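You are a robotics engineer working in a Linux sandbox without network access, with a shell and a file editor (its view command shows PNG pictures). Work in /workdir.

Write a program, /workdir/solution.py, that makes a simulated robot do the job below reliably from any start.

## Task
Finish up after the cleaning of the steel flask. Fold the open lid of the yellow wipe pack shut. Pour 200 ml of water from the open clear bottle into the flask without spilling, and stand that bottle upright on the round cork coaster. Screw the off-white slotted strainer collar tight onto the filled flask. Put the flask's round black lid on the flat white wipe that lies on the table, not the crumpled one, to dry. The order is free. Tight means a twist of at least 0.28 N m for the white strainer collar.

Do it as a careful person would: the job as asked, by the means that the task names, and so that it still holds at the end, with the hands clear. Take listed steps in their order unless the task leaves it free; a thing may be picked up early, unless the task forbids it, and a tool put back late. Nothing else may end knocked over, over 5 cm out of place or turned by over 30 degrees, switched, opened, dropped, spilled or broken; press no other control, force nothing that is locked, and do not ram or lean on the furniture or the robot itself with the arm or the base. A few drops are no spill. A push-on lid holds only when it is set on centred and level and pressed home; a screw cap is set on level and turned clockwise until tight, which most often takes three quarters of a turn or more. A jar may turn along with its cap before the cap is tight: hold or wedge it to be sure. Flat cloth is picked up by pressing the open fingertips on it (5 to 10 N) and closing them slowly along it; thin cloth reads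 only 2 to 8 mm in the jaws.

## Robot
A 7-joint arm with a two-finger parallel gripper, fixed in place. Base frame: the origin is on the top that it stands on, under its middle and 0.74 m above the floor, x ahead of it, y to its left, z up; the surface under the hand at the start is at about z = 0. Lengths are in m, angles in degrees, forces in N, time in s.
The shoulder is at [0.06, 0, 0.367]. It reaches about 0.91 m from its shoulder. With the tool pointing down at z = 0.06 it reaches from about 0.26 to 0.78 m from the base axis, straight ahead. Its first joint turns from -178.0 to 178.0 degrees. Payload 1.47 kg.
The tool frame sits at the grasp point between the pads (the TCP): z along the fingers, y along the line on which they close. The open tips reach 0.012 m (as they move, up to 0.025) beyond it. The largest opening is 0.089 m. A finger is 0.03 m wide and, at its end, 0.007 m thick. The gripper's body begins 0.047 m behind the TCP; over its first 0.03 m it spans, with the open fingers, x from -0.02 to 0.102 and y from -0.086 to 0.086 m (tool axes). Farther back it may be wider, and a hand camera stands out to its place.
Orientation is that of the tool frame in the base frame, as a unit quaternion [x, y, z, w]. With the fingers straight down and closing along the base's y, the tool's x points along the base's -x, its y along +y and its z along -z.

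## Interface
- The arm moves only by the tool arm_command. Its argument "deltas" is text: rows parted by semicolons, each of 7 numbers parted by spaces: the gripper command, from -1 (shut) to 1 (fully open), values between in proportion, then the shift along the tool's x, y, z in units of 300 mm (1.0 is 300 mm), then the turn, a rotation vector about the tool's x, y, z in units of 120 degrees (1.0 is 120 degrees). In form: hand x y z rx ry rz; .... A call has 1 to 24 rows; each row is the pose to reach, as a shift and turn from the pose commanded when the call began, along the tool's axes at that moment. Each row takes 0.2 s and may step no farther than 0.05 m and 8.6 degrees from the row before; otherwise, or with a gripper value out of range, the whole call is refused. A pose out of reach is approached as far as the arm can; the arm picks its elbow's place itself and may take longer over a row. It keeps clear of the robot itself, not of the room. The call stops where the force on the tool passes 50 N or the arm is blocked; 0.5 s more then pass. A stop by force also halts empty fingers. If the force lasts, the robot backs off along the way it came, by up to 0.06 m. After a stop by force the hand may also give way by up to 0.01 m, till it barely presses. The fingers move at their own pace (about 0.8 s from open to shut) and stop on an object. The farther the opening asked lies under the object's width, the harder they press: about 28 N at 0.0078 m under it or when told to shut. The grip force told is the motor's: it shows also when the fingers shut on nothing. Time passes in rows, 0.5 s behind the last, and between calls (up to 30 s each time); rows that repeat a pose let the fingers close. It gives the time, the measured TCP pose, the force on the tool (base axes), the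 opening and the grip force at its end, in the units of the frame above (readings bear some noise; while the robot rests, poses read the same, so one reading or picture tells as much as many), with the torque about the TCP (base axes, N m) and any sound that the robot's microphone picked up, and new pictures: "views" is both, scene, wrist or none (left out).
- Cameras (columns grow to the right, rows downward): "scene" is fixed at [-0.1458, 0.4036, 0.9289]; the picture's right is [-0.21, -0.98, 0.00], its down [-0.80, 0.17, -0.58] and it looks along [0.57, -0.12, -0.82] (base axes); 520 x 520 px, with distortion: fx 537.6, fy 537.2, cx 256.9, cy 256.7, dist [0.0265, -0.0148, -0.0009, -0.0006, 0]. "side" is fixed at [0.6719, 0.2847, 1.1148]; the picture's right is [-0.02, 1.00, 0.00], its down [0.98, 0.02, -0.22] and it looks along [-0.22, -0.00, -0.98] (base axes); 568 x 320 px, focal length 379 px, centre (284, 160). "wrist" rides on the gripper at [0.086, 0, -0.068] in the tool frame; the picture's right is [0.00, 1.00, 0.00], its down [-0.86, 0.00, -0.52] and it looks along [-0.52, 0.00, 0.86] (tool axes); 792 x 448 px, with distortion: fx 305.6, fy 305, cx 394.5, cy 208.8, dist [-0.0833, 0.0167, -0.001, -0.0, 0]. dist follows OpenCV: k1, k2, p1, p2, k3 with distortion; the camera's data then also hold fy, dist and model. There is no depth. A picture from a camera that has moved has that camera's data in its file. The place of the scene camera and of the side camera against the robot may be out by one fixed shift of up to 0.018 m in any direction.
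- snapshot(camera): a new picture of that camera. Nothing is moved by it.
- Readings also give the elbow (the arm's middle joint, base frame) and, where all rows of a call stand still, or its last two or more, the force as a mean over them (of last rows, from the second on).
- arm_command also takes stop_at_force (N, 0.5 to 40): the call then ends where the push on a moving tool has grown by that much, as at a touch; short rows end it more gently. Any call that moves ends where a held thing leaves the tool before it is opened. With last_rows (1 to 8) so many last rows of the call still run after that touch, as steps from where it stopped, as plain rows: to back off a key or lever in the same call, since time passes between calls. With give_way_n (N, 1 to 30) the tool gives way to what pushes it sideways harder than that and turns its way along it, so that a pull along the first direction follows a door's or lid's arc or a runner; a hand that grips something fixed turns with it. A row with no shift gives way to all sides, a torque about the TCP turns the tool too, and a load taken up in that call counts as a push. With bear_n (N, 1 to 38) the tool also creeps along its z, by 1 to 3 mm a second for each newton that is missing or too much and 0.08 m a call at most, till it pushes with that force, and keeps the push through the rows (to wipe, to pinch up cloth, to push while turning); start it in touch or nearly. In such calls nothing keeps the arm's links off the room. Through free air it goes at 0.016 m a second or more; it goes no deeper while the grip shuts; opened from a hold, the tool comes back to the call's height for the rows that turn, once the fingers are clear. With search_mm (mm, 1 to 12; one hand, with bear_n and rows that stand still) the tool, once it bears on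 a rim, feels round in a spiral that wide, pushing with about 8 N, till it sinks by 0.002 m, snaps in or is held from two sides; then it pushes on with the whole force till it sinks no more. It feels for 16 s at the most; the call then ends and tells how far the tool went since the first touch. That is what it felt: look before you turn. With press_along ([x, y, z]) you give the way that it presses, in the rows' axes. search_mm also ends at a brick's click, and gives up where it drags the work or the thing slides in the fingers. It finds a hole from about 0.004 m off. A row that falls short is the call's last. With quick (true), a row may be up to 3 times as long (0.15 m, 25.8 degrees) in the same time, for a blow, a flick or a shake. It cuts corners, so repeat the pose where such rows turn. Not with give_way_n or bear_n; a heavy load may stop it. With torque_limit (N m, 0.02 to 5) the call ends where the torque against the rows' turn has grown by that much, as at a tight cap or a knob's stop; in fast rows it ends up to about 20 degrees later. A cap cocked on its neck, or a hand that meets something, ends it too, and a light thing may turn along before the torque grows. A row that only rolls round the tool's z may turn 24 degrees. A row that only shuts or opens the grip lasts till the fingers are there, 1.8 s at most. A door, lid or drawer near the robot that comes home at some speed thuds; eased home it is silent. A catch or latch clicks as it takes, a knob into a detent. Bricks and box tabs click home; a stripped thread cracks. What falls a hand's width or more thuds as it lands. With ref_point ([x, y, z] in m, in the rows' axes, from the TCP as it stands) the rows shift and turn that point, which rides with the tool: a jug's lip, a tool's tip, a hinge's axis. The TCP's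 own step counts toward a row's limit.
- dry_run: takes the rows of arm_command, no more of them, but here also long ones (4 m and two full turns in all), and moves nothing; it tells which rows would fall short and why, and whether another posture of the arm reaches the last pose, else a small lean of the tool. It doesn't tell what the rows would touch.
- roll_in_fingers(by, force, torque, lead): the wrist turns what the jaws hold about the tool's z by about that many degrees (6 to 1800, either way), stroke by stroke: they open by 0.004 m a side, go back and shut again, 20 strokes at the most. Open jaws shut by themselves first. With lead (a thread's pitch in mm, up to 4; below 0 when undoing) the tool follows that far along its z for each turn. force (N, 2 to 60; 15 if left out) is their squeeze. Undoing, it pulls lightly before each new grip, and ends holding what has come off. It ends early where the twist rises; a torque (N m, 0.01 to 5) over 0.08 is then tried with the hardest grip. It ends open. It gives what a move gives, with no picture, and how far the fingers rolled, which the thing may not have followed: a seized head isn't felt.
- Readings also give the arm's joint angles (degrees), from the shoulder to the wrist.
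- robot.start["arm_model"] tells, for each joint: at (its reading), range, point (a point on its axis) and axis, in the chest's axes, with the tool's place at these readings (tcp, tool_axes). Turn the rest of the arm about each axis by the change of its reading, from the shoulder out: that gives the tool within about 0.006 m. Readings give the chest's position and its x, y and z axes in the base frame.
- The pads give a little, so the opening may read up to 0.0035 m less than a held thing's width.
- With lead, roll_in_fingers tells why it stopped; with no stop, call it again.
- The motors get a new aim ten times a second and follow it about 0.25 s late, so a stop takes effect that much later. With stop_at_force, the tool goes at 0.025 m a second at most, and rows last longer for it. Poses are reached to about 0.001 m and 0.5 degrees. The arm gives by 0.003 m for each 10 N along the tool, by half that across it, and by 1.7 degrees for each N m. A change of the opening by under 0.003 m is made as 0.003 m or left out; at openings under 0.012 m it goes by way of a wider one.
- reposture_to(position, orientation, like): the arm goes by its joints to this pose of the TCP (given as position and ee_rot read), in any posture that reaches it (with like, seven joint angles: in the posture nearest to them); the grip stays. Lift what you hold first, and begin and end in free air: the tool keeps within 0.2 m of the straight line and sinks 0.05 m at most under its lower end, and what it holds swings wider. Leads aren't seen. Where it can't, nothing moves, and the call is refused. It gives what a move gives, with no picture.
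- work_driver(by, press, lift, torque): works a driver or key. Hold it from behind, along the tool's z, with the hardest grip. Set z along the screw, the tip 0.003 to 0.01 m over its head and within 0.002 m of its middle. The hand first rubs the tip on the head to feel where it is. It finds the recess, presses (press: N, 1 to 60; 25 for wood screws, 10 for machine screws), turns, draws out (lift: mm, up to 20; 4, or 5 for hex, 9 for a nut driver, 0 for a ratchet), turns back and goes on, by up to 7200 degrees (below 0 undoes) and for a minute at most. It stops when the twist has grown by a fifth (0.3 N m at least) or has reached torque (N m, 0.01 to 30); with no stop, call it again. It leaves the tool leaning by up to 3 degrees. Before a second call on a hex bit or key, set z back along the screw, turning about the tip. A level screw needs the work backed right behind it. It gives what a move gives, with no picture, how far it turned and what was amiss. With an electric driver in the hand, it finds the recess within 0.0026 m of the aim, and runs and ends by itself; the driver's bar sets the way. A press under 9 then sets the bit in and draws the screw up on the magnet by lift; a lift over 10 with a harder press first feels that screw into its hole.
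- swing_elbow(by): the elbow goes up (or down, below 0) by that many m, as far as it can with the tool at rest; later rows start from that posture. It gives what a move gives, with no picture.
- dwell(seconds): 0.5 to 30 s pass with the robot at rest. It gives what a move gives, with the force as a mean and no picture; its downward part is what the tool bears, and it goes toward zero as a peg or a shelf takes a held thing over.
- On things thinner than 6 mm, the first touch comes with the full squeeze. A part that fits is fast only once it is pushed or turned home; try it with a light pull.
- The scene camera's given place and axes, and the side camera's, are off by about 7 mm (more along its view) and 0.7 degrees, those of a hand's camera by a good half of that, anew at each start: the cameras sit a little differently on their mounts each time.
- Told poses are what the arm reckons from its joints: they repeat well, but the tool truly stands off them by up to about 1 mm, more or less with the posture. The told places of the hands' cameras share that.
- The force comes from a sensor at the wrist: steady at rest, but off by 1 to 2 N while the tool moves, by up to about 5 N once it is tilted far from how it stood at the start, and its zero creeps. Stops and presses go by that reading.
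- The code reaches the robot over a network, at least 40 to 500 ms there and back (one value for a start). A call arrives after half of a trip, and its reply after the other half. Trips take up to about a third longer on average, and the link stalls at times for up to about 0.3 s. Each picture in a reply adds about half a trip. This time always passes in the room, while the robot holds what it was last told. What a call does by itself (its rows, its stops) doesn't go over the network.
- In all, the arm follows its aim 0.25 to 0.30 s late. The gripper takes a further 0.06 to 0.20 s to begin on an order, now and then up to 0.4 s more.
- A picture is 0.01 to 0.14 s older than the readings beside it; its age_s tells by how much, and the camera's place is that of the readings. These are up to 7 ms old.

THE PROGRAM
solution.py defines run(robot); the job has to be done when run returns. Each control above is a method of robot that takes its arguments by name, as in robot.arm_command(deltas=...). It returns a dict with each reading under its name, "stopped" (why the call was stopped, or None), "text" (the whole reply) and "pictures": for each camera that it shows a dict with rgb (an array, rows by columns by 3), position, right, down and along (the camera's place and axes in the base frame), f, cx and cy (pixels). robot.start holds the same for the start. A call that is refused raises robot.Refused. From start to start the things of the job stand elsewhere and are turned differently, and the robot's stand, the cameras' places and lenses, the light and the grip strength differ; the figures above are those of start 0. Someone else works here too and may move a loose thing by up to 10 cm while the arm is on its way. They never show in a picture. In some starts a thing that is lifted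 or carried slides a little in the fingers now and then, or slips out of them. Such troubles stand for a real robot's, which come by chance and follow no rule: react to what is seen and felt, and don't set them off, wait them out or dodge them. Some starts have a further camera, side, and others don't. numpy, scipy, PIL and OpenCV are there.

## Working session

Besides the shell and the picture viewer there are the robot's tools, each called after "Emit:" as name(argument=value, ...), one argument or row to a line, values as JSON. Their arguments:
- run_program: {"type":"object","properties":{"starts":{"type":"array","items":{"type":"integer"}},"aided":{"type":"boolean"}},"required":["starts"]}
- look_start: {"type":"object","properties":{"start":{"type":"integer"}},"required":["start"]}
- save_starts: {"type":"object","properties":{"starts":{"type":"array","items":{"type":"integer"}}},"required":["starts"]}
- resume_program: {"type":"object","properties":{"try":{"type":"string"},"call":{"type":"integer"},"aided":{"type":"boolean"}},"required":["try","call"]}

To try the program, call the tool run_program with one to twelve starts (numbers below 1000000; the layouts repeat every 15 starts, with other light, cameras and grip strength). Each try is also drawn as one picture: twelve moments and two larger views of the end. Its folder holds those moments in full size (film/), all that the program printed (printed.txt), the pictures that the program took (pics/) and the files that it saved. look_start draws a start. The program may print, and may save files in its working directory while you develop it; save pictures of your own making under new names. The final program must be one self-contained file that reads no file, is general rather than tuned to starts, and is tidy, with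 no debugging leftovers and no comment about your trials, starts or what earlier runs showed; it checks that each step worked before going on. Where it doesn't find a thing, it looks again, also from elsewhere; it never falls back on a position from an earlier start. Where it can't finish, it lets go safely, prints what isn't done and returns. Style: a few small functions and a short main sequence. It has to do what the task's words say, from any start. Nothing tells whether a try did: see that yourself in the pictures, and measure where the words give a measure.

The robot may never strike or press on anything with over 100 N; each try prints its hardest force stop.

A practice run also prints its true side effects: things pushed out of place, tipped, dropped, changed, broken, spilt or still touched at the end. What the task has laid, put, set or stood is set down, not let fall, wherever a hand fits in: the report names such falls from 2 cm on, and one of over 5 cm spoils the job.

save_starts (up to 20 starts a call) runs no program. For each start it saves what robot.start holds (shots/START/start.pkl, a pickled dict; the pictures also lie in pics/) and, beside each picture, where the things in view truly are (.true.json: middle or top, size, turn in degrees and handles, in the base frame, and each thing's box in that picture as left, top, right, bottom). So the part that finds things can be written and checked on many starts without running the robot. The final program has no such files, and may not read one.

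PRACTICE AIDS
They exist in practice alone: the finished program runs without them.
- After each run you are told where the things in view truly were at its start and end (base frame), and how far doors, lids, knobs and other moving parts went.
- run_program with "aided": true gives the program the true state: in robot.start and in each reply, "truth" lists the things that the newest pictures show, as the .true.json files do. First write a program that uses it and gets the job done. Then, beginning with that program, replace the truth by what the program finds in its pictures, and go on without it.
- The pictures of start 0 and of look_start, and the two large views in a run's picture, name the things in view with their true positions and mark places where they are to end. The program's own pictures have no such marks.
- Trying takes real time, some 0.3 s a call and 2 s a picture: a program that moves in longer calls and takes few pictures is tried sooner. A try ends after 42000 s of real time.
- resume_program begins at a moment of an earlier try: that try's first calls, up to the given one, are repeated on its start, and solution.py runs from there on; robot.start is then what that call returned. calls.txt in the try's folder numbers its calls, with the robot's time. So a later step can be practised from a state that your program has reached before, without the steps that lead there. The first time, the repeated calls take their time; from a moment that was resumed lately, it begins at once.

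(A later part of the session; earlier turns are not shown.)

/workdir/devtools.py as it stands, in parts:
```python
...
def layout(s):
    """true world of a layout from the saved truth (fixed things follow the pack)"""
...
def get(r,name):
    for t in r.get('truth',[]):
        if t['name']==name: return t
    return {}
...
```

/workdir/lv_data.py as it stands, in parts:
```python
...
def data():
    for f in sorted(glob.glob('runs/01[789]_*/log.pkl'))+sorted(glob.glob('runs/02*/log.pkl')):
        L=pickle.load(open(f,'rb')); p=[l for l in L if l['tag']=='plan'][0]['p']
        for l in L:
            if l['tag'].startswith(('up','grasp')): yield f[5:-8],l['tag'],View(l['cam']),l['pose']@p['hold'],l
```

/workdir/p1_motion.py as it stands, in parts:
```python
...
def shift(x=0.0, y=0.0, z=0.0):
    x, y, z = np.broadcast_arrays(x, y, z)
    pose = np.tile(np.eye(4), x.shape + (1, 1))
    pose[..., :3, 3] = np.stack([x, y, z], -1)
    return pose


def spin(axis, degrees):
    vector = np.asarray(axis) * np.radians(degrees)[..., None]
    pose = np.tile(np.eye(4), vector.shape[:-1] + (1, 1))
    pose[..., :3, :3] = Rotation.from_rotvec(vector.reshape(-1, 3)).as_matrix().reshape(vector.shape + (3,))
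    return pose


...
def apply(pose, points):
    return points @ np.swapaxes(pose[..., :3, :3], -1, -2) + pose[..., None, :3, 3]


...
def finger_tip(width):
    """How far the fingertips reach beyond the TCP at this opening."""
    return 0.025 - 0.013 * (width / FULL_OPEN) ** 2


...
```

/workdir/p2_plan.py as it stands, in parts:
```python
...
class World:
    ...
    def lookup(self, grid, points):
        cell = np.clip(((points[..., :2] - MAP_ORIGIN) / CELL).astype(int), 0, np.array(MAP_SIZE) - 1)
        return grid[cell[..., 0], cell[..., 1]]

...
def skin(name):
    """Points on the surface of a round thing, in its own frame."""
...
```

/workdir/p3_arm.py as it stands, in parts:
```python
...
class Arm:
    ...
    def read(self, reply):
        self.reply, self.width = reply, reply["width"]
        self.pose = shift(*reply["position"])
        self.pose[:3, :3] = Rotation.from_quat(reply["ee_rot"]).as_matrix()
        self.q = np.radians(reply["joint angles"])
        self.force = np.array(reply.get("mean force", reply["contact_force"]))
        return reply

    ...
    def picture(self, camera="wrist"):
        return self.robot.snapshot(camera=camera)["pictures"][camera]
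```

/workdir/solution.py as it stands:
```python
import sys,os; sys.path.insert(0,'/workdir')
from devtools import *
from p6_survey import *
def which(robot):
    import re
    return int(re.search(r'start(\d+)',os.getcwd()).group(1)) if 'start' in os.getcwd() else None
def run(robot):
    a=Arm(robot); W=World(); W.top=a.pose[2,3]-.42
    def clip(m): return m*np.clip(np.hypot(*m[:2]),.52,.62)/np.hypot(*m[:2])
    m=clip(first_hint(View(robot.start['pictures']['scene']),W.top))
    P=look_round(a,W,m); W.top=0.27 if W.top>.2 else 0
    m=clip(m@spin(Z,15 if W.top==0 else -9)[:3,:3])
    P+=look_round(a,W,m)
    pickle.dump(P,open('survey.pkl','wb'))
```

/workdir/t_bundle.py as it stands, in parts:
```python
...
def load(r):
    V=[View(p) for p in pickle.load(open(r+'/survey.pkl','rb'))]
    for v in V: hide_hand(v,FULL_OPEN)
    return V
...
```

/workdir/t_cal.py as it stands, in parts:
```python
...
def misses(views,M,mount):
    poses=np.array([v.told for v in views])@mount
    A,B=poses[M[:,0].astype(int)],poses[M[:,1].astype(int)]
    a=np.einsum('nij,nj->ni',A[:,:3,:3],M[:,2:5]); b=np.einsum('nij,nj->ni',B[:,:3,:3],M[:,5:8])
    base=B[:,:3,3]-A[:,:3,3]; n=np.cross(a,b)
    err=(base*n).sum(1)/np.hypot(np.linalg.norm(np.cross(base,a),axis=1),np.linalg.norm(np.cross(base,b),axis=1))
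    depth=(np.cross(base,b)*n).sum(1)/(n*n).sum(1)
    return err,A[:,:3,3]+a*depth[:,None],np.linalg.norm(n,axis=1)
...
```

```bash
cd /workdir && cat > p4_see.py <<'E'
from p3_arm import *
from itertools import combinations
from scipy import ndimage
from scipy.optimize import least_squares
from scipy.signal import fftconvolve
# ---------------------------------------------------------------- pictures

EYE = shift(0.086, 0, -0.068) @ spin(Y, -31.14) @ spin(Z, 90.0)
# Straight pieces of an open finger's outline, in the tool frame.
FINGER_EDGES = np.array([[(0.015, 0.0526, -0.011), (0.015, 0.0526, -0.026)], [(0.015, 0.0482, 0.0098), (0.015, 0.0518, 0.0098)],
                         [(-0.007, 0.0444, 0.0104), (0.009, 0.0444, 0.0104)], [(-0.0148, 0.0444, -0.021), (-0.0148, 0.0444, 0.003)]])


class View:
    """One picture, with its lens, its camera's pose (x right, y down, z along) and where the sight is clear."""

    def __init__(self, picture, mount=np.eye(4)):
        self.rgb = picture["rgb"]
        self.told = shift(*picture["position"])
        self.told[:3, :3] = Rotation.from_matrix(np.transpose([picture[axis] for axis in ("right", "down", "along")])).as_matrix()
        self.pose = self.told @ mount
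        self.focal = np.array([picture["f"], picture.get("fy", picture["f"])])
        self.middle = np.array([picture["cx"], picture["cy"]])
        self.dist = np.array(picture.get("dist", np.zeros(5)), float)
        self.clear = np.ones(self.rgb.shape[:2], np.float32)

    def pixels(self, points, camera=None):
        local = apply(np.linalg.inv(self.pose if camera is None else camera), points)
        x, y = np.moveaxis(np.clip(local[..., :2] / np.maximum(local[..., 2:], 1e-3), -2, 2), -1, 0)
        k1, k2, p1, p2, k3 = self.dist
        r = x * x + y * y
        bend = 1 + r * (k1 + r * (k2 + r * k3))
        return self.middle + self.focal * np.stack([x * bend + 2 * p1 * x * y + p2 * (r + 2 * x * x),
                                                    y * bend + 2 * p2 * x * y + p1 * (r + 2 * y * y)], -1)

    def rays(self, pixels):
        """Unit directions through pixels, in the camera's frame."""
        flat = cv2.undistortPointsIter((pixels[:, None] - self.middle) / self.focal, np.eye(3), self.dist, None, None,
                                       (cv2.TERM_CRITERIA_COUNT, 20, 0))[:, 0]
        rays = np.hstack([flat, np.ones((len(flat), 1))])
        return rays / np.linalg.norm(rays, axis=1, keepdims=True)

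    def sample(self, points):
        """The colours at a grid of points, and where they are in sight."""
        pixels = self.pixels(points).astype(np.float32)
        colours = cv2.remap(self.rgb, pixels, None, cv2.INTER_CUBIC, borderMode=cv2.BORDER_REPLICATE)
        return colours, cv2.remap(self.clear, pixels, None, cv2.INTER_NEAREST)

    def hide(self, points):
        cv2.fillConvexPoly(self.clear, cv2.convexHull(self.pixels(points).astype(np.int32)), 0)
        return self

    def hide_hand(self, width):
        cuts = [(0.01, finger_tip(width) + 0.004), (0.022, -0.03), (0.055, -0.052)]
        for side in (-1, 1):
            for pair in (cuts[:2], cuts[1:]):
                corners = [(x, side * (width / 2 + y), z) for out, z in pair for x in (-0.019, 0.019) for y in (-0.004, out)]
                self.hide(apply(self.told @ np.linalg.inv(EYE), np.array(corners)))
        self.clear[-45:] = 0
        return self


def is_table(colours):
    red, green, blue = np.moveaxis(colours.astype(float) + 4, -1, 0)
    return (red > 1.55 * green) & (red > 1.6 * blue)


def is_yellow(colours):
    red, green, blue = np.moveaxis(colours.astype(float) + 4, -1, 0)
    return (green > 0.62 * red) & (green > 2.6 * blue) & (red > green) & (red > 70)


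def largest(mask):
    labels, _ = ndimage.label(mask)
    return mask & (labels == np.bincount(labels[mask], minlength=1).argmax())


def grid(frame, half, cell):
    """A square of points in the x-y plane of a frame."""
    steps = np.arange(-round(half / cell), round(half / cell) + 1) * cell
    x, y = np.meshgrid(steps, steps, indexing="ij")
    return apply(frame, np.stack([x, y, 0 * x], -1))


# ---------------------------------------------------------------- how the hand's camera truly sits

def matches(views):
    """Spots seen in two views: rows of both views' numbers, both rays, and whether the spot is on the table."""
    spots = []
    for view in views:
        keys, looks = cv2.SIFT_create(1500, contrastThreshold=0.012, enable_precise_upscale=True).detectAndCompute(
            cv2.cvtColor(view.rgb, cv2.COLOR_RGB2GRAY), view.clear.astype(np.uint8))
        spots.append((view.rays(np.array([key.pt for key in keys])), looks))
    return np.array([(i, j, *spots[i][0][best.queryIdx], *spots[j][0][best.trainIdx])
                     for i, j in combinations(range(len(views)), 2)
                     for best, second in cv2.BFMatcher().knnMatch(spots[i][1], spots[j][1], k=2)
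                     if best.distance < 0.75 * second.distance])


def ray_misses(views, pairs, mount):
    """By what angle the two rays of each pair miss each other."""
    first, second = (np.array([view.told for view in views]) @ mount)[pairs[:, :2].T.astype(int)]
    a, b = np.einsum("nij,nj->ni", first[:, :3, :3], pairs[:, 2:5]), np.einsum("nij,nj->ni", second[:, :3, :3], pairs[:, 5:])
    base = second[:, :3, 3] - first[:, :3, 3]
    lever = np.hypot(np.linalg.norm(np.cross(base, a), axis=1), np.linalg.norm(np.cross(base, b), axis=1))
    return (base * np.cross(a, b)).sum(1) / (lever + 0.01)


def finger_outline(views):
    """Points on the fingers' edges, the edges' normals in the picture, and the pixels at which they are seen."""
    ends = np.concatenate([FINGER_EDGES, FINGER_EDGES[:, ::-1] * (1, -1, 1)])
    points = np.linspace(ends[:, 0], ends[:, 1], 8, axis=1).reshape(-1, 3)
    along = np.diff(views[0].pixels(ends, EYE), axis=1)[:, 0]
    normals = np.repeat(along[:, ::-1] * (1, -1) / np.linalg.norm(along, axis=1, keepdims=True), 8, 0)
    grey = cv2.GaussianBlur(np.mean([np.sqrt(view.rgb.max(2), dtype=np.float32) for view in views], 0), (0, 0), 0.8)

    def contrast(pixels):
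        outer, inner = (cv2.remap(grey, np.float32(pixels + side * normals), None, cv2.INTER_CUBIC) for side in (1, -1))
        return np.maximum(outer - inner, 0)

    rough = views[0].pixels(points + np.mgrid[-12:12:0.8, -12:12:0.8, -14:14].reshape(3, -1, 1).T.swapaxes(0, 1) / 1000, EYE)
    fine = rough[np.sqrt(contrast(rough)).sum(1).argmax()] + np.linspace(-3, 3, 61)[:, None, None] * normals
    return points, normals, fine[contrast(fine).argmax(0), np.arange(len(points))]


def camera_mount(views):
    """The camera's true pose relative to the told one, from the fingers' outline and spots seen in several views."""
    pairs, (points, normals, pixels) = matches(views), finger_outline(views)
    pairs = pairs[np.abs(ray_misses(views, pairs, np.eye(4))) < 0.025]
    mount_of = lambda x: shift(*x[:3] * 0.004) @ spin(x[3:], 0.4)

    def errors(x):
        off_edge = ((views[0].pixels(points, EYE @ mount_of(x)) - pixels) * normals).sum(1)
        return np.concatenate([off_edge / 0.3, ray_misses(views, pairs, mount_of(x)) / 0.002, x])

    return mount_of(least_squares(errors, least_squares(errors, np.zeros(6), loss="soft_l1").x, loss="cauchy").x)


def table_height(views, middle, highest):
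    """The height of the plane in which the views agree best on the table's grain and outlines."""
    def agreement(height, cell):
        points, grains, weights = grid(shift(*middle[:2], height), 0.3, cell), [], []
        for view in views:
            colours, seen = view.sample(points)
            table = cv2.GaussianBlur(np.float32(is_table(colours)), (0, 0), 1.2)
            grey = np.log(colours[..., 0] + np.float32(10))
            grains.append(np.tanh(30 * (cv2.GaussianBlur(grey, (0, 0), 0.8) - cv2.GaussianBlur(grey, (0, 0), 3))) * seen * table)
        return (np.sum(grains, 0) ** 2).sum() / np.sum(np.square(grains)) - 1

    heights = np.arange(highest - 0.45, highest + 0.03, 0.008)
    for cell, span in ((0.005, 0.01), (0.0025, 0.003), (0.0015, 0.0)):
        best = heights[np.argmax([agreement(height, cell) for height in heights])]
        heights = best + np.linspace(-span, span, 11)
    return best
E
cat > t_cal2.py <<'E'
from p4_see import *
import pickle,glob,time
RUNS=['runs/023_start30']+sorted(glob.glob('runs/024_*'))
from devtools import layout
for r in RUNS:
    s=int(r.split('start')[1]); W=layout(s); P=pickle.load(open(r+'/survey.pkl','rb')); out=[]
    m=np.mean([W.at[n][:3,3] for n in ('pack','flask','bottle','lid','collar','wipe')],0)
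    for sub in (slice(0,6),slice(0,12)):
        t=time.time(); mount=camera_mount([View(p).hide_hand(FULL_OPEN) for p in P[sub]]); t1=time.time()
        V=[View(p,mount).hide_hand(FULL_OPEN) for p in P[sub][-6:]]
        h=table_height(V,m,W.top+.1); mv,tn=gap(np.eye(4),mount)
        print(s,(mv*1e3).round(1),tn.round(2),round((h-W.top)*1e3,1),round(t1-t,1),round(time.time()-t1,1))
    pickle.dump(mount,open(r+'/mount.pkl','wb'))
E
python3 t_cal2.py
```

```text
30 [ 4.9 -3.3 -2.2] [ 0.04  0.31 -0.4 ] 2.0 1.0 1.6
30 [ 5.  -3.3 -2.2] [ 0.04  0.29 -0.39] 1.4 2.0 1.7
31 [-1.1 -0.8  4.5] [-0.06 -0.52  0.13] 2.2 0.9 1.7
31 [-1.  -0.8  4.5] [-0.06 -0.51  0.17] 2.0 1.8 1.6
32 [-1.7 -1.2 -9.6] [-0.21  0.55 -0.04] 1.4 0.8 1.6
32 [-1.6 -1.2 -9.6] [-0.22  0.55  0.04] 2.2 2.0 2.1
35 [ 0.8  3.  -0.1] [-0.31 -0.36  0.32] 2.6 1.1 1.9
35 [ 0.8  3.  -0.1] [-0.31 -0.37  0.32] 2.0 2.3 2.1
38 [2.4 0.1 1.8] [ 0.36 -0.33  0.18] 1.6 1.0 2.1
38 [2.4 0.1 1.9] [ 0.33 -0.33  0.17] 0.8 2.2 2.1
39 [-1.3  2.3 -7.3] [-0.4  -0.61 -0.32] 0.8 1.0 2.0
39 [-1.1  2.2 -7.1] [-0.42 -0.61 -0.24] 0.8 2.3 2.1
43 [-3.3  2.7  1. ] [-0.13  0.11  0.1 ] 2.8 1.1 1.8
43 [-3.2  2.8  1.3] [-0.12  0.1   0.13] 2.6 2.0 1.6
44 [-0.6  0.3  1.9] [-0.02  0.13 -0.16] 2.8 0.9 1.6
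44 [-0.5  0.4  1.8] [-0.02  0.13 -0.1 ] 2.0 2.1 1.7
```

```bash
cd /workdir
cat > old_see.py <<'E'
def best_circle(view, frame, cell, sizes, match, radius):
    found = [peak(match(size / cell)) for size in sizes]
    best = int(np.argmax([score for _, score in found]))
    seen_at = apply(frame, np.append(found[best][0] * cell, 0)[None])[0]
    return view.pose[:3, 3] + (seen_at - view.pose[:3, 3]) * radius / sizes[best], found[best][1]
def bottle_mouth(view, bottle):
    cell, frame = 0.0002, bottle @ shift(z=0.179)
    colours, seen = view.sample(grid(frame, 0.04, cell))
    colours, seen[:150] = cv2.medianBlur(colours, 11), 0
    return best_circle(view, frame, cell, np.arange(0.015, 0.024, 0.0001),
                       lambda size: ring_match(colours, seen, [size], 1.2)[0][130:-130, 130:-130], 0.018)
def water_middle(view, bottle, mouth):
    cell, frame = 0.0004, bottle @ shift(z=0.08)
    points = grid(frame, 0.08, cell)
    colours = np.log(view.sample(points)[0] + 8.0)
    cyan = cv2.GaussianBlur(colours[..., 1] - colours[..., 0], (0, 0), 1)
    eye, axis, window = view.pose[:3, 3], bottle[:3, 2], True
    for centre in (mouth, mouth - 0.022 * axis):
        through = eye + (points - eye) * ((centre - eye) @ axis / ((points - eye) @ axis))[..., None]
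        window = window & (np.linalg.norm(through - centre, axis=-1) < 0.0142)
    ridge = np.clip((cv2.GaussianBlur(cyan, (0, 0), 3) - cyan) * -1, -0.03, 0.03) * window
    distance = np.hypot(*np.mgrid[-140:141, -140:141])
    match = lambda size: fftconvolve(ridge, np.exp(-(distance - size) ** 2) / size, "same")[140:-140, 140:-140]
    return best_circle(view, frame, cell, np.arange(0.019, 0.052, 0.0001), match, 0.032)
E
cat > data.py <<'E'
from p4_see import *
import pickle,glob,time
from devtools import layout
RUNS=['runs/023_start30']+sorted(glob.glob('runs/024_*'))
def sets():
    for r in RUNS:
        s=int(r.split('start')[1]); W=layout(s); P=pickle.load(open(r+'/survey.pkl','rb')); mount=pickle.load(open(r+'/mount.pkl','rb'))
        m=np.mean([W.at[n][:3,3] for n in ('pack','flask','bottle','lid','collar','wipe')],0)
        yield s,W,m,[View(p,mount).hide_hand(FULL_OPEN) for p in P]
E
cat > t_o.py <<'E'
from data import *
rows=[]
for s,W,m,V in sets():
    if s not in (30,31,35,39,44): continue
    row=[]
    for n,h in (('flask',.213),('bottle',.179),('capped bottle',.167),('collar',.037),('lid',.025),('cup',.052),('coaster',.006)):
        cs=[v.sample(grid(W.at[n]@shift(z=h),.06,.0006)) for v in V[6:]]
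        im=sum(c*w[...,None] for c,w in cs)/(sum(w for c,w in cs)[...,None]+1e-6)
        row.append(im.astype(np.uint8))
    rows.append(np.hstack(row))
cv2.imwrite('v/o.png',np.vstack(rows)[...,::-1])
E
python3 t_o.py
```

```text
(no output)
```

View /workdir/v/o.png

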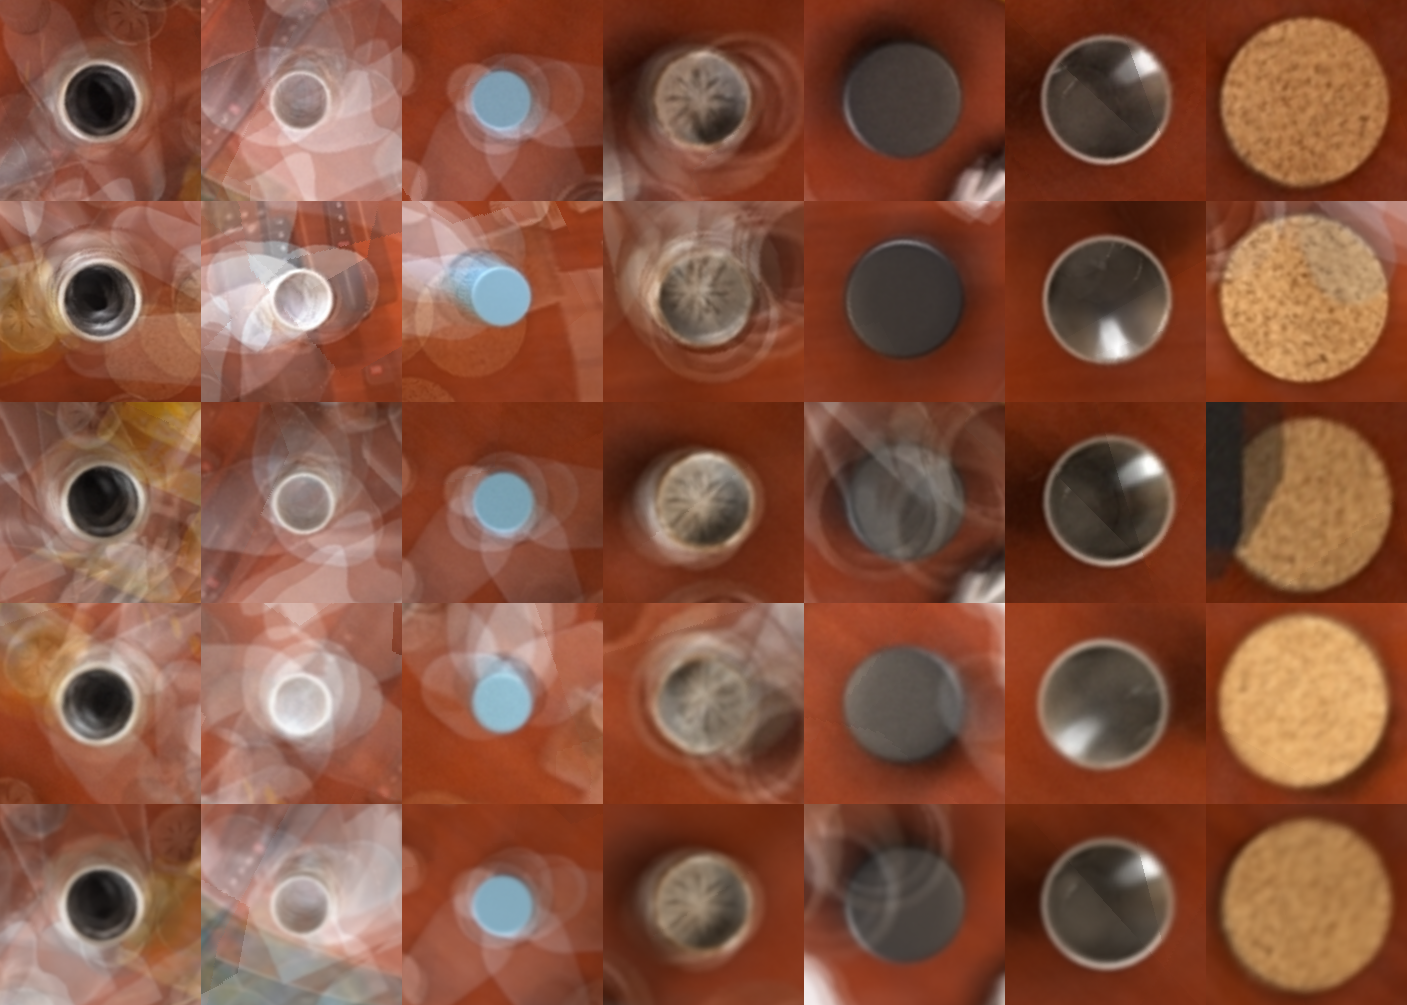

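```bash
cd /workdir && cat > p5_find.py <<'E'
from p4_see import *
# ---------------------------------------------------------------- finding things

def overlay(views, frame, half, cell):
    """The views laid on top of each other in a plane: summed edge directions, summed colours, and how many views see each cell."""
    points, edges, colours, count = grid(frame, half, cell), 0, 0, 0
    for view in views:
        colour, seen = view.sample(points)
        blur = np.clip(0.7 * np.linalg.norm(view.pose[:3, 3] - frame[:3, 3]) / view.focal[0] / cell, 0.7, 2.0)
        smooth = cv2.GaussianBlur(np.sqrt(colour, dtype=np.float32), (0, 0), blur)
        slope = np.gradient(smooth, axis=0) + 1j * np.gradient(smooth, axis=1)
        strength = np.linalg.norm(slope, axis=-1) + 1e-6
        edges = edges + (slope ** 2).sum(-1) / (strength * (strength + 0.25 / blur)) * seen
        colours, count = colours + colour * seen[..., None], count + seen
    return edges, colours, count


def ring_score(edges, count, radii):
    """For each cell, how well edges follow circles of these radii (in cells) round it."""
    reach = int(max(radii)) + 3
    offset = np.arange(-reach, reach + 1)[:, None] + 1j * np.arange(-reach, reach + 1)
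    ring = sum(np.exp(-(np.abs(offset) - radius) ** 2 / 0.7) for radius in radii)
    ring /= ring.sum()
    return fftconvolve(edges, ring * np.exp(-2j * np.angle(offset)), "same").real / (fftconvolve(count, ring, "same") + 0.3)


def peak(score):
    """The place (in cells from the middle, finer than a cell) and the height of a map's highest point."""
    best = np.array(np.unravel_index(score[1:-1, 1:-1].argmax(), np.array(score.shape) - 2)) + 1
    (_, up, _), (left, top, right), (_, down, _) = score[best[0] - 1:best[0] + 2, best[1] - 1:best[1] + 2]
    fine = np.array([down - up, right - left]) / (2 * (2 * top - np.array([down + up, right + left])) + 1e-9)
    return best + np.clip(fine, -1, 1) - np.array(score.shape) // 2, top
E
cat > t_r.py <<'E'
from data import *
from p5_find import *
from plot import plot
# radial profiles of ring score at several heights
S=list(sets())
for n,hs in (('flask',(.213,.208,.198,.19,.003)),('bottle',(.179,.172,.158,.13,.003)),('capped bottle',(.167,.152,.003)),('collar',(.037,.033,.028,.02,.002)),('lid',(.025,.022,.002)),('cup',(.052,.002)),('coaster',(.006,.003))):
    for h in hs:
        R=np.arange(.012,.055,.0005); acc=[]; offs=[]
        for s,W,m,V in S:
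            e,c,k=overlay(V[6:],W.at[n]@shift(z=h),.065,.001)
            sc=[ring_score(e,k,[r/.001])[60:71,60:71] for r in R]
            acc.append([x[3:8,3:8].max() for x in sc])
        acc=np.array(acc); mean=acc.mean(0); pk=[i for i in range(1,len(R)-1) if mean[i]>=mean[i-1] and mean[i]>=mean[i+1] and mean[i]>.3]
        print(n,h,[(round(float(R[i]),4),round(float(mean[i]),2),round(float(acc[:,i].min()),2)) for i in pk])
E
python3 t_r.py
```

```text
flask 0.213 [(0.0215, 0.73, 0.59), (0.023, 0.66, 0.61)]
flask 0.208 [(0.0185, 0.64, 0.58), (0.027, 0.43, 0.4), (0.0285, 0.43, 0.41)]
flask 0.198 [(0.0175, 0.44, 0.27), (0.024, 0.43, 0.38), (0.0325, 0.54, 0.46)]
flask 0.19 [(0.0215, 0.41, 0.2), (0.033, 0.57, 0.54)]
flask 0.003 [(0.0325, 0.35, 0.31)]
bottle 0.179 [(0.017, 0.59, 0.5)]
bottle 0.172 [(0.015, 0.36, 0.29), (0.018, 0.39, 0.32), (0.0215, 0.41, 0.36)]
bottle 0.158 [(0.0165, 0.36, 0.27), (0.0215, 0.36, 0.28), (0.024, 0.34, 0.28)]
bottle 0.13 [(0.035, 0.48, 0.4)]
bottle 0.003 [(0.0345, 0.39, 0.3)]
capped bottle 0.167 [(0.017, 0.64, 0.61)]
capped bottle 0.152 [(0.0195, 0.41, 0.37)]
capped bottle 0.003 [(0.022, 0.39, 0.12), (0.0265, 0.39, 0.31), (0.0305, 0.45, 0.38)]
collar 0.037 [(0.0295, 0.6, 0.51)]
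collar 0.033 [(0.0315, 0.6, 0.48)]
collar 0.028 [(0.033, 0.57, 0.41)]
collar 0.02 [(0.0335, 0.6, 0.4)]
collar 0.002 [(0.0335, 0.52, 0.37)]
lid 0.025 [(0.0355, 0.62, 0.5)]
lid 0.022 [(0.0355, 0.62, 0.51)]
lid 0.002 [(0.037, 0.4, 0.29)]
cup 0.052 [(0.0395, 0.81, 0.78)]
cup 0.002 []
coaster 0.006 [(0.0505, 0.72, 0.57)]
coaster 0.003 [(0.051, 0.73, 0.57)]
```

```bash
cd /workdir && cat >> p5_find.py <<'E'


def map_table(world, views):
    """Mark where the table ends and where something lies on it; returns the cells within its outline."""
    x, y = np.mgrid[:MAP_SIZE[0], :MAP_SIZE[1]] * CELL + MAP_ORIGIN[:, None, None] + CELL / 2
    samples = [view.sample(np.stack([x, y, 0 * x + world.top], -1)) for view in views]
    bare, count = sum(is_table(colours) * seen for colours, seen in samples), sum(seen for _, seen in samples)
    surely = largest(ndimage.binary_opening((bare > 0.6 * count) & (count > 1), iterations=3))
    outline = lambda mask: cv2.fillConvexPoly(np.zeros(MAP_SIZE, np.uint8), cv2.convexHull(np.argwhere(mask)[:, ::-1].astype(np.int32)), 1) > 0
    world.table = outline(surely)
    world.clutter = ndimage.binary_opening(world.table & (bare == 0), iterations=1)
    world.to_clutter = ndimage.distance_transform_edt(~world.clutter) * CELL
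    world.to_edge = ndimage.distance_transform_edt(outline(world.table | (np.hypot(x, y) < 0.3))) * CELL
E
cat > t_m.py <<'E'
from data import *
from p5_find import *
ims=[]
for s,W,m,V in sets():
    map_table(W,V[6:])
    x, y = np.mgrid[:MAP_SIZE[0], :MAP_SIZE[1]] * CELL + MAP_ORIGIN[:, None, None] + CELL / 2
    cs=[v.sample(np.stack([x,y,0*x+W.top],-1)) for v in V[6:]]
    im=(sum(c*w[...,None] for c,w in cs)/(sum(w for c,w in cs)[...,None]+1e-6)).astype(np.uint8)
    for mk,c in ((W.table,(0,255,0)),(W.clutter,(0,255,255)),(W.to_edge>0,(255,255,0))):
        cv2.drawContours(im,cv2.findContours(mk.astype(np.uint8),cv2.RETR_LIST,cv2.CHAIN_APPROX_NONE)[0],-1,c,1)
    ims.append(im[::-1,::-1][:420,40:460])
cv2.imwrite('v/o.png',np.vstack([np.hstack(ims[:4]),np.hstack(ims[4:])])[...,::-1])
E
python3 t_m.py
```

```text
(no output)
```

View /workdir/v/o.png

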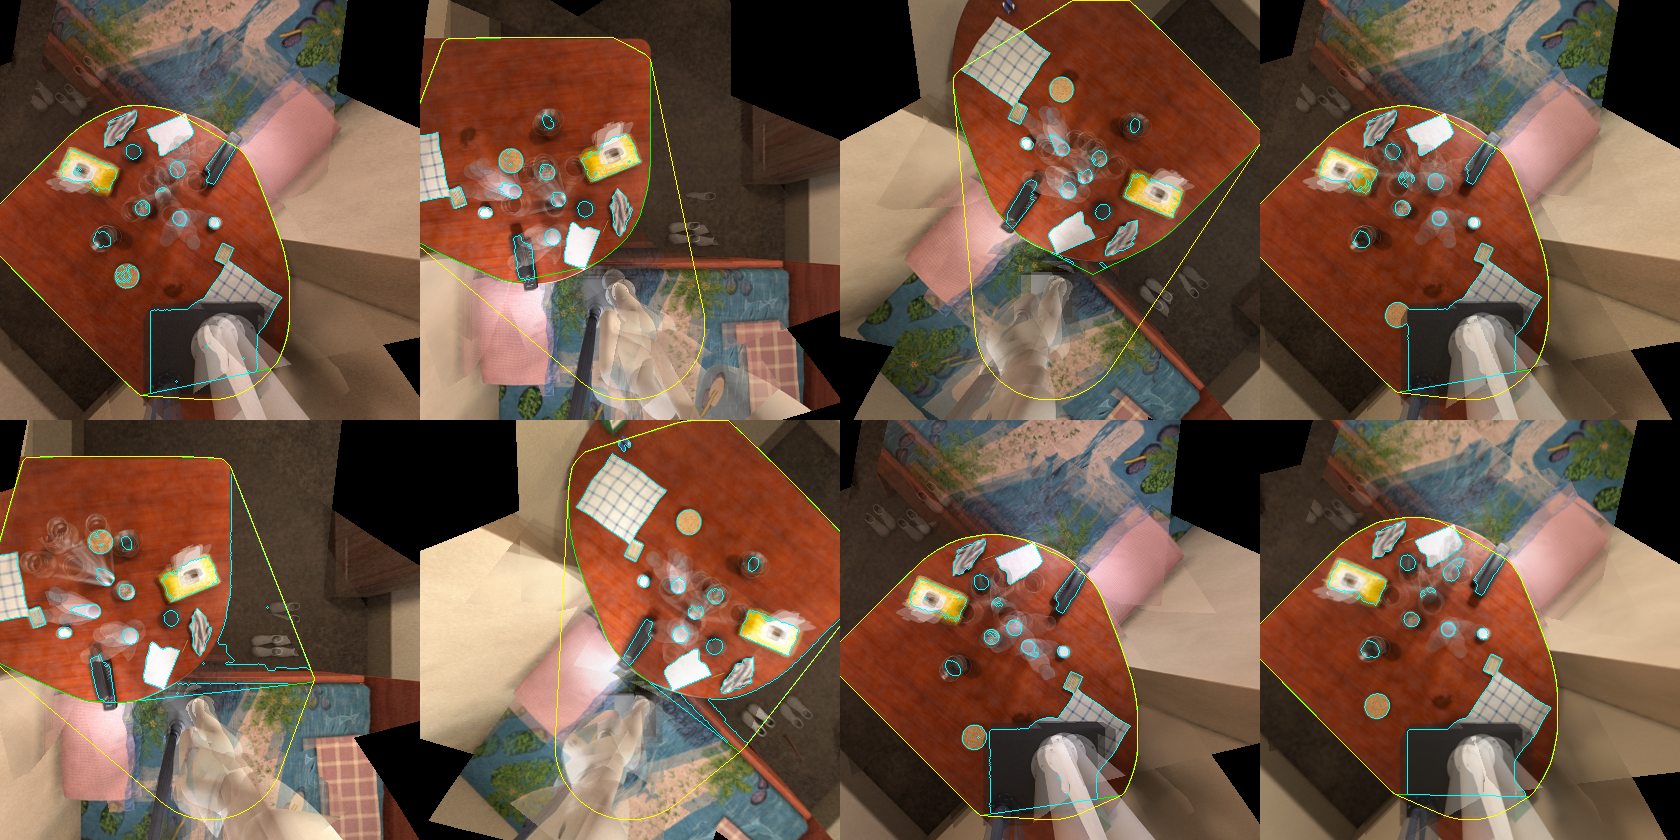

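```bash
cd /workdir && cat > t_r.py <<'E'
from data import *
from p5_find import *
LOOKS={'flask':{.213:(.0212,.0242),.19:(.0325,)},'capped bottle':{.167:(.017,)},'bottle':{.179:(.017,),.13:(.0345,)},
 'cup':{.052:(.0375,.0398)},'coaster':{.005:(.0505,)},'collar':{.037:(.0295,),.02:(.0325,)},'lid':{.024:(.0355,)}}
cell=.002
for s,W,m,V in sets():
    V=V[6:]; map_table(W,V); t=time.time(); line=[]
    fr=shift(*m[:2]*.9,W.top); pts=grid(fr,.6,cell); ok=W.lookup(W.table,pts)
    for n,rings in LOOKS.items():
        sc=0
        for i,(h,rr) in enumerate(rings.items()):
            e,c,k=overlay(V,fr@shift(z=h),.6,cell); sc=sc+ring_score(e,k,np.array(rr)/cell)/len(rings)
            if i==0: g=rr[0]*.4/cell; col=cv2.GaussianBlur(c,(0,0),g)/(cv2.GaussianBlur(k,(0,0),g)[...,None]+1e-3)
        d=np.linalg.norm(pts[...,:2]-W.at[n][:2,3],axis=-1); sc=sc*ok
        i=np.unravel_index((sc*(d<.01)).argmax(),d.shape); j=np.unravel_index((sc*(d>.02)).argmax(),d.shape)
        other=[o for o in W.at if np.linalg.norm(W.at[o][:2,3]-pts[j][:2])<.04]
        line.append(f"{n[:6]} {sc[i]:.2f} {col[i].astype(int)} /{sc[j]:.2f} {other[0][:5] if other else '?'}")
        if n in SHAPES:
            for v in V: v.hide(apply(W.at[n],skin(n)))
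    print(s,' | '.join(line),round(time.time()-t))
E
python3 t_r.py
```

```text
30 flask 0.59 [36 30 29] /0.16 ? | capped 0.64 [129 157 175] /0.50 flask | bottle 0.51 [155 133 130] /0.26 flask | cup 0.74 [73 59 51] /0.36 pack | coaste 0.77 [171 114  68] /0.29 wipe | collar 0.68 [133 109  94] /0.53 cappe | lid 0.67 [71 58 53] /0.53 bottl 4
31 flask 0.57 [56 50 48] /0.17 ? | capped 0.64 [142 178 199] /0.42 flask | bottle 0.50 [202 190 190] /0.26 flask | cup 0.75 [81 69 60] /0.47 bottl | coaste 0.79 [191 136  84] /0.32 wipe | collar 0.62 [148 125 105] /0.52 bottl | lid 0.66 [63 54 50] /0.64 bottl 4
32 flask 0.56 [51 47 45] /0.26 ? | capped 0.62 [127 162 177] /0.35 flask | bottle 0.47 [184 170 167] /0.25 flask | cup 0.76 [62 52 43] /0.43 bottl | coaste 0.79 [194 144  90] /0.30 colla | collar 0.60 [118 102  86] /0.55 bottl | lid 0.67 [56 49 45] /0.66 bottl 4
35 flask 0.57 [41 36 34] /0.17 ? | capped 0.63 [123 158 174] /0.39 bottl | bottle 0.53 [145 126 121] /0.23 flask | cup 0.72 [64 54 45] /0.42 bottl | coaste 0.57 [158 112  68] /0.29 wipe | collar 0.66 [136 119 101] /0.54 cappe | lid 0.65 [87 75 67] /0.61 bottl 4
38 flask 0.57 [117 108 105] /0.24 ? | capped 0.58 [156 195 214] /0.44 flask | bottle 0.49 [221 207 204] /0.27 cappe | cup 0.73 [89 76 67] /0.44 bottl | coaste 0.68 [200 139  80] /0.34 colla | collar 0.64 [168 145 123] /0.46 bottl | lid 0.65 [71 61 54] /0.62 bottl 4
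39 flask 0.57 [56 51 49] /0.21 ? | capped 0.62 [148 186 202] /0.39 flask | bottle 0.51 [208 201 201] /0.24 flask | cup 0.74 [94 82 72] /0.59 bottl | coaste 0.78 [218 163 103] /0.28 colla | collar 0.61 [163 144 124] /0.55 bottl | lid 0.63 [92 82 75] /0.67 bottl 4
43 flask 0.56 [35 31 32] /0.18 ? | capped 0.67 [125 159 182] /0.43 flask | bottle 0.55 [162 153 158] /0.27 flask | cup 0.74 [67 56 51] /0.41 bottl | coaste 0.67 [160 111  69] /0.28 wipe | collar 0.71 [131 112  99] /0.47 cappe | lid 0.66 [67 57 54] /0.57 bottl 4
44 flask 0.54 [45 40 37] /0.15 ? | capped 0.63 [133 168 186] /0.45 flask | bottle 0.46 [163 146 141] /0.28 flask | cup 0.71 [75 64 54] /0.38 pack | coaste 0.73 [174 123  73] /0.28 lid | collar 0.61 [125 106  88] /0.54 cappe | lid 0.66 [77 67 62] /0.61 colla 4
```

```bash
cd /workdir
cat > t_o.py <<'E'
from data import *
from p5_find import *
rows=[]
for s,W,m,V in sets():
    if s not in (30,31,39,44): continue
    V=V[6:]
    for n in ('flask','bottle'):
        for v in V: v.hide(apply(W.at[n],skin(n)))
    row=[]
    hinge=W.at['pack']@shift(-HINGE_BACK,0,HINGE_HEIGHT)
    for fr,half,cell in ((W.at['pack']@shift(z=.02),.13,.001),(W.at['pack']@shift(z=.049),.065,.0005),(hinge@spin(Y,-115)@shift(.03),.065,.0005),(W.at['wipe']@shift(z=.001),.13,.001)):
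        e,c,k=overlay(V,fr,half,cell); im=(c/(k[...,None]+1e-6)).astype(np.uint8)
        im[130,:]=im[130,:]//2; im[:,130]=im[:,130]//2
        row.append(im)
    fr=W.at['pack']@shift(z=.02); pts=grid(fr,.13,.001); S=[v.sample(pts) for v in V]
    y=sum(is_yellow(c)*w for c,w in S)/(sum(w for c,w in S)+1e-6); row.append(np.dstack([y*255]*3).astype(np.uint8))
    rows.append(np.hstack(row))
cv2.imwrite('v/o.png',cv2.resize(np.vstack(rows)[...,::-1],None,fx=1.15,fy=1.15))
E
python3 t_o.py
```

```text
(no output)
```

View /workdir/v/o.png

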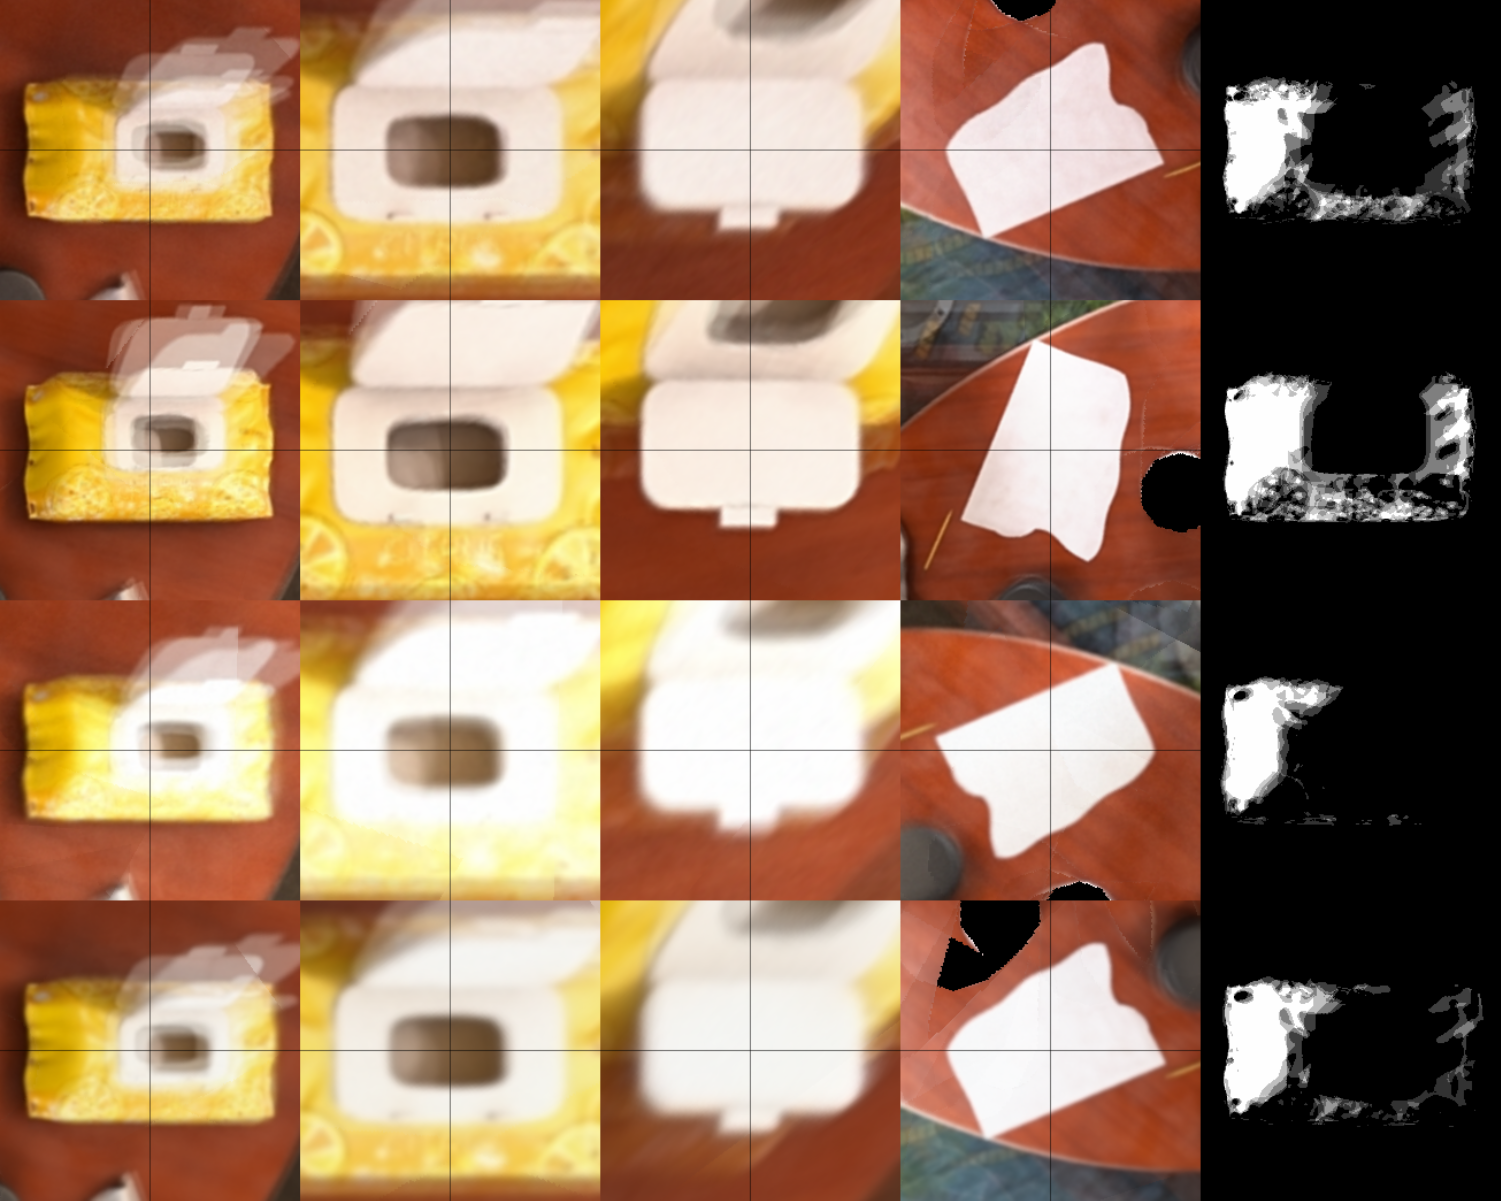

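```bash
cd /workdir && cat > t_o.py <<'E'
from data import *
from p5_find import *
rows=[]
for s,W,m,V in sets():
    if s not in (30,31,39,44): continue
    row=[]
    for v in V[6:]:
        c=v.pixels(W.at['bottle'][None,:3,3]+(0,0,.1))[0]
        im=cv2.getRectSubPix(v.rgb,(110,110),tuple(map(float,c))); row.append(cv2.resize(im,(250,250),interpolation=cv2.INTER_CUBIC))
    rows.append(np.hstack(row))
cv2.imwrite('v/o.png',np.vstack(rows)[...,::-1])
E
python3 t_o.py; ls runs/019_start*/pics | head -50; sed -n 1,60p runs/019_start1/solution.py
```

```text
runs/019_start1/pics:
000_scene.json
000_scene.png
000_side.json
000_side.png
000_wrist.json
000_wrist.png
005_wrist.json
005_wrist.png
011_wrist.json
011_wrist.png
018_wrist.json
018_wrist.png
023_wrist.json
023_wrist.png
027_wrist.json
027_wrist.png
030_wrist.json
030_wrist.png
035_wrist.json
035_wrist.png
041_wrist.json
041_wrist.png

runs/019_start4/pics:
000_scene.json
000_scene.png
000_side.json
000_side.png
000_wrist.json
000_wrist.png
005_wrist.json
005_wrist.png
011_wrist.json
011_wrist.png
019_wrist.json
019_wrist.png
023_wrist.json
023_wrist.png
027_wrist.json
027_wrist.png
030_wrist.json
030_wrist.png
035_wrist.json
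035_wrist.png
040_wrist.json
040_wrist.png

runs/019_start6/pics:
000_scene.json
import sys,os; sys.path.insert(0,'/workdir')
from devtools import *
from p5_pour import *
import liq
np.set_printoptions(suppress=True,precision=2)
def which(robot):
    for s in range(15):
        if np.allclose(pickle.load(open(f'/workdir/shots/{s}/start.pkl','rb'))['position'],robot.start['position'],atol=.002): return s
def run(robot):
    s=which(robot); a,W=resume(robot,s); L=[]
    P=grasping(a,W,'bottle'); tilting(P); p=P.best()
    def snap(tag):
        a.send([a.pose],views='wrist'); L.append(dict(tag=tag,cam=a.reply['pictures']['wrist'],pose=a.pose,truth=a.reply['truth'],t=a.reply['t']))
    a.reposture(p['first_q']); a.go(p['over'],p['before']); snap('before'); a.go(p['grasp'],pace=.5)
    f0=a.rest(1); a.grip(0); snap('grasp'); a.go(shift(z=.02)@p['grasp'],pace=.5); w=(f0-a.rest(1))[2]; print(s,'weight %.2f'%w,'twist %.0f'%p['twist'],a.width,a.reply["finger_force"])
    a.go(p['lifted'])
    pose=lambda t: pouring_pose(W.at['flask'],p['way'],p['twist'],t)@np.linalg.inv(p['hold'])
    a.go(pose(0)); a.rest(2); snap('up 0'); L.append(dict(tag='plan',p=p))
    T=np.arange(50,100); V=[-liq.vol_below(t) for t in T]; t1=np.interp(-(w-.25)*102+200,V,T)
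    a.go(pose(55),pose(70)); snap('flow 70')
    path=[pose(k) for k in np.arange(70,t1,.4)]
    for i in range(0,len(path),24): a.send(path[i:i+24])
    snap('flow a'); a.rest(3); snap('flow b'); a.rest(3); print(t1,get(a.reply,'water bottle').get('tilt'))
    a.go(pose(80),pose(70)); snap('flow c'); a.go(pose(55),pose(0)); a.rest(2); snap(f'up {t1}')
    pickle.dump(L,open('log.pkl','wb'))
```

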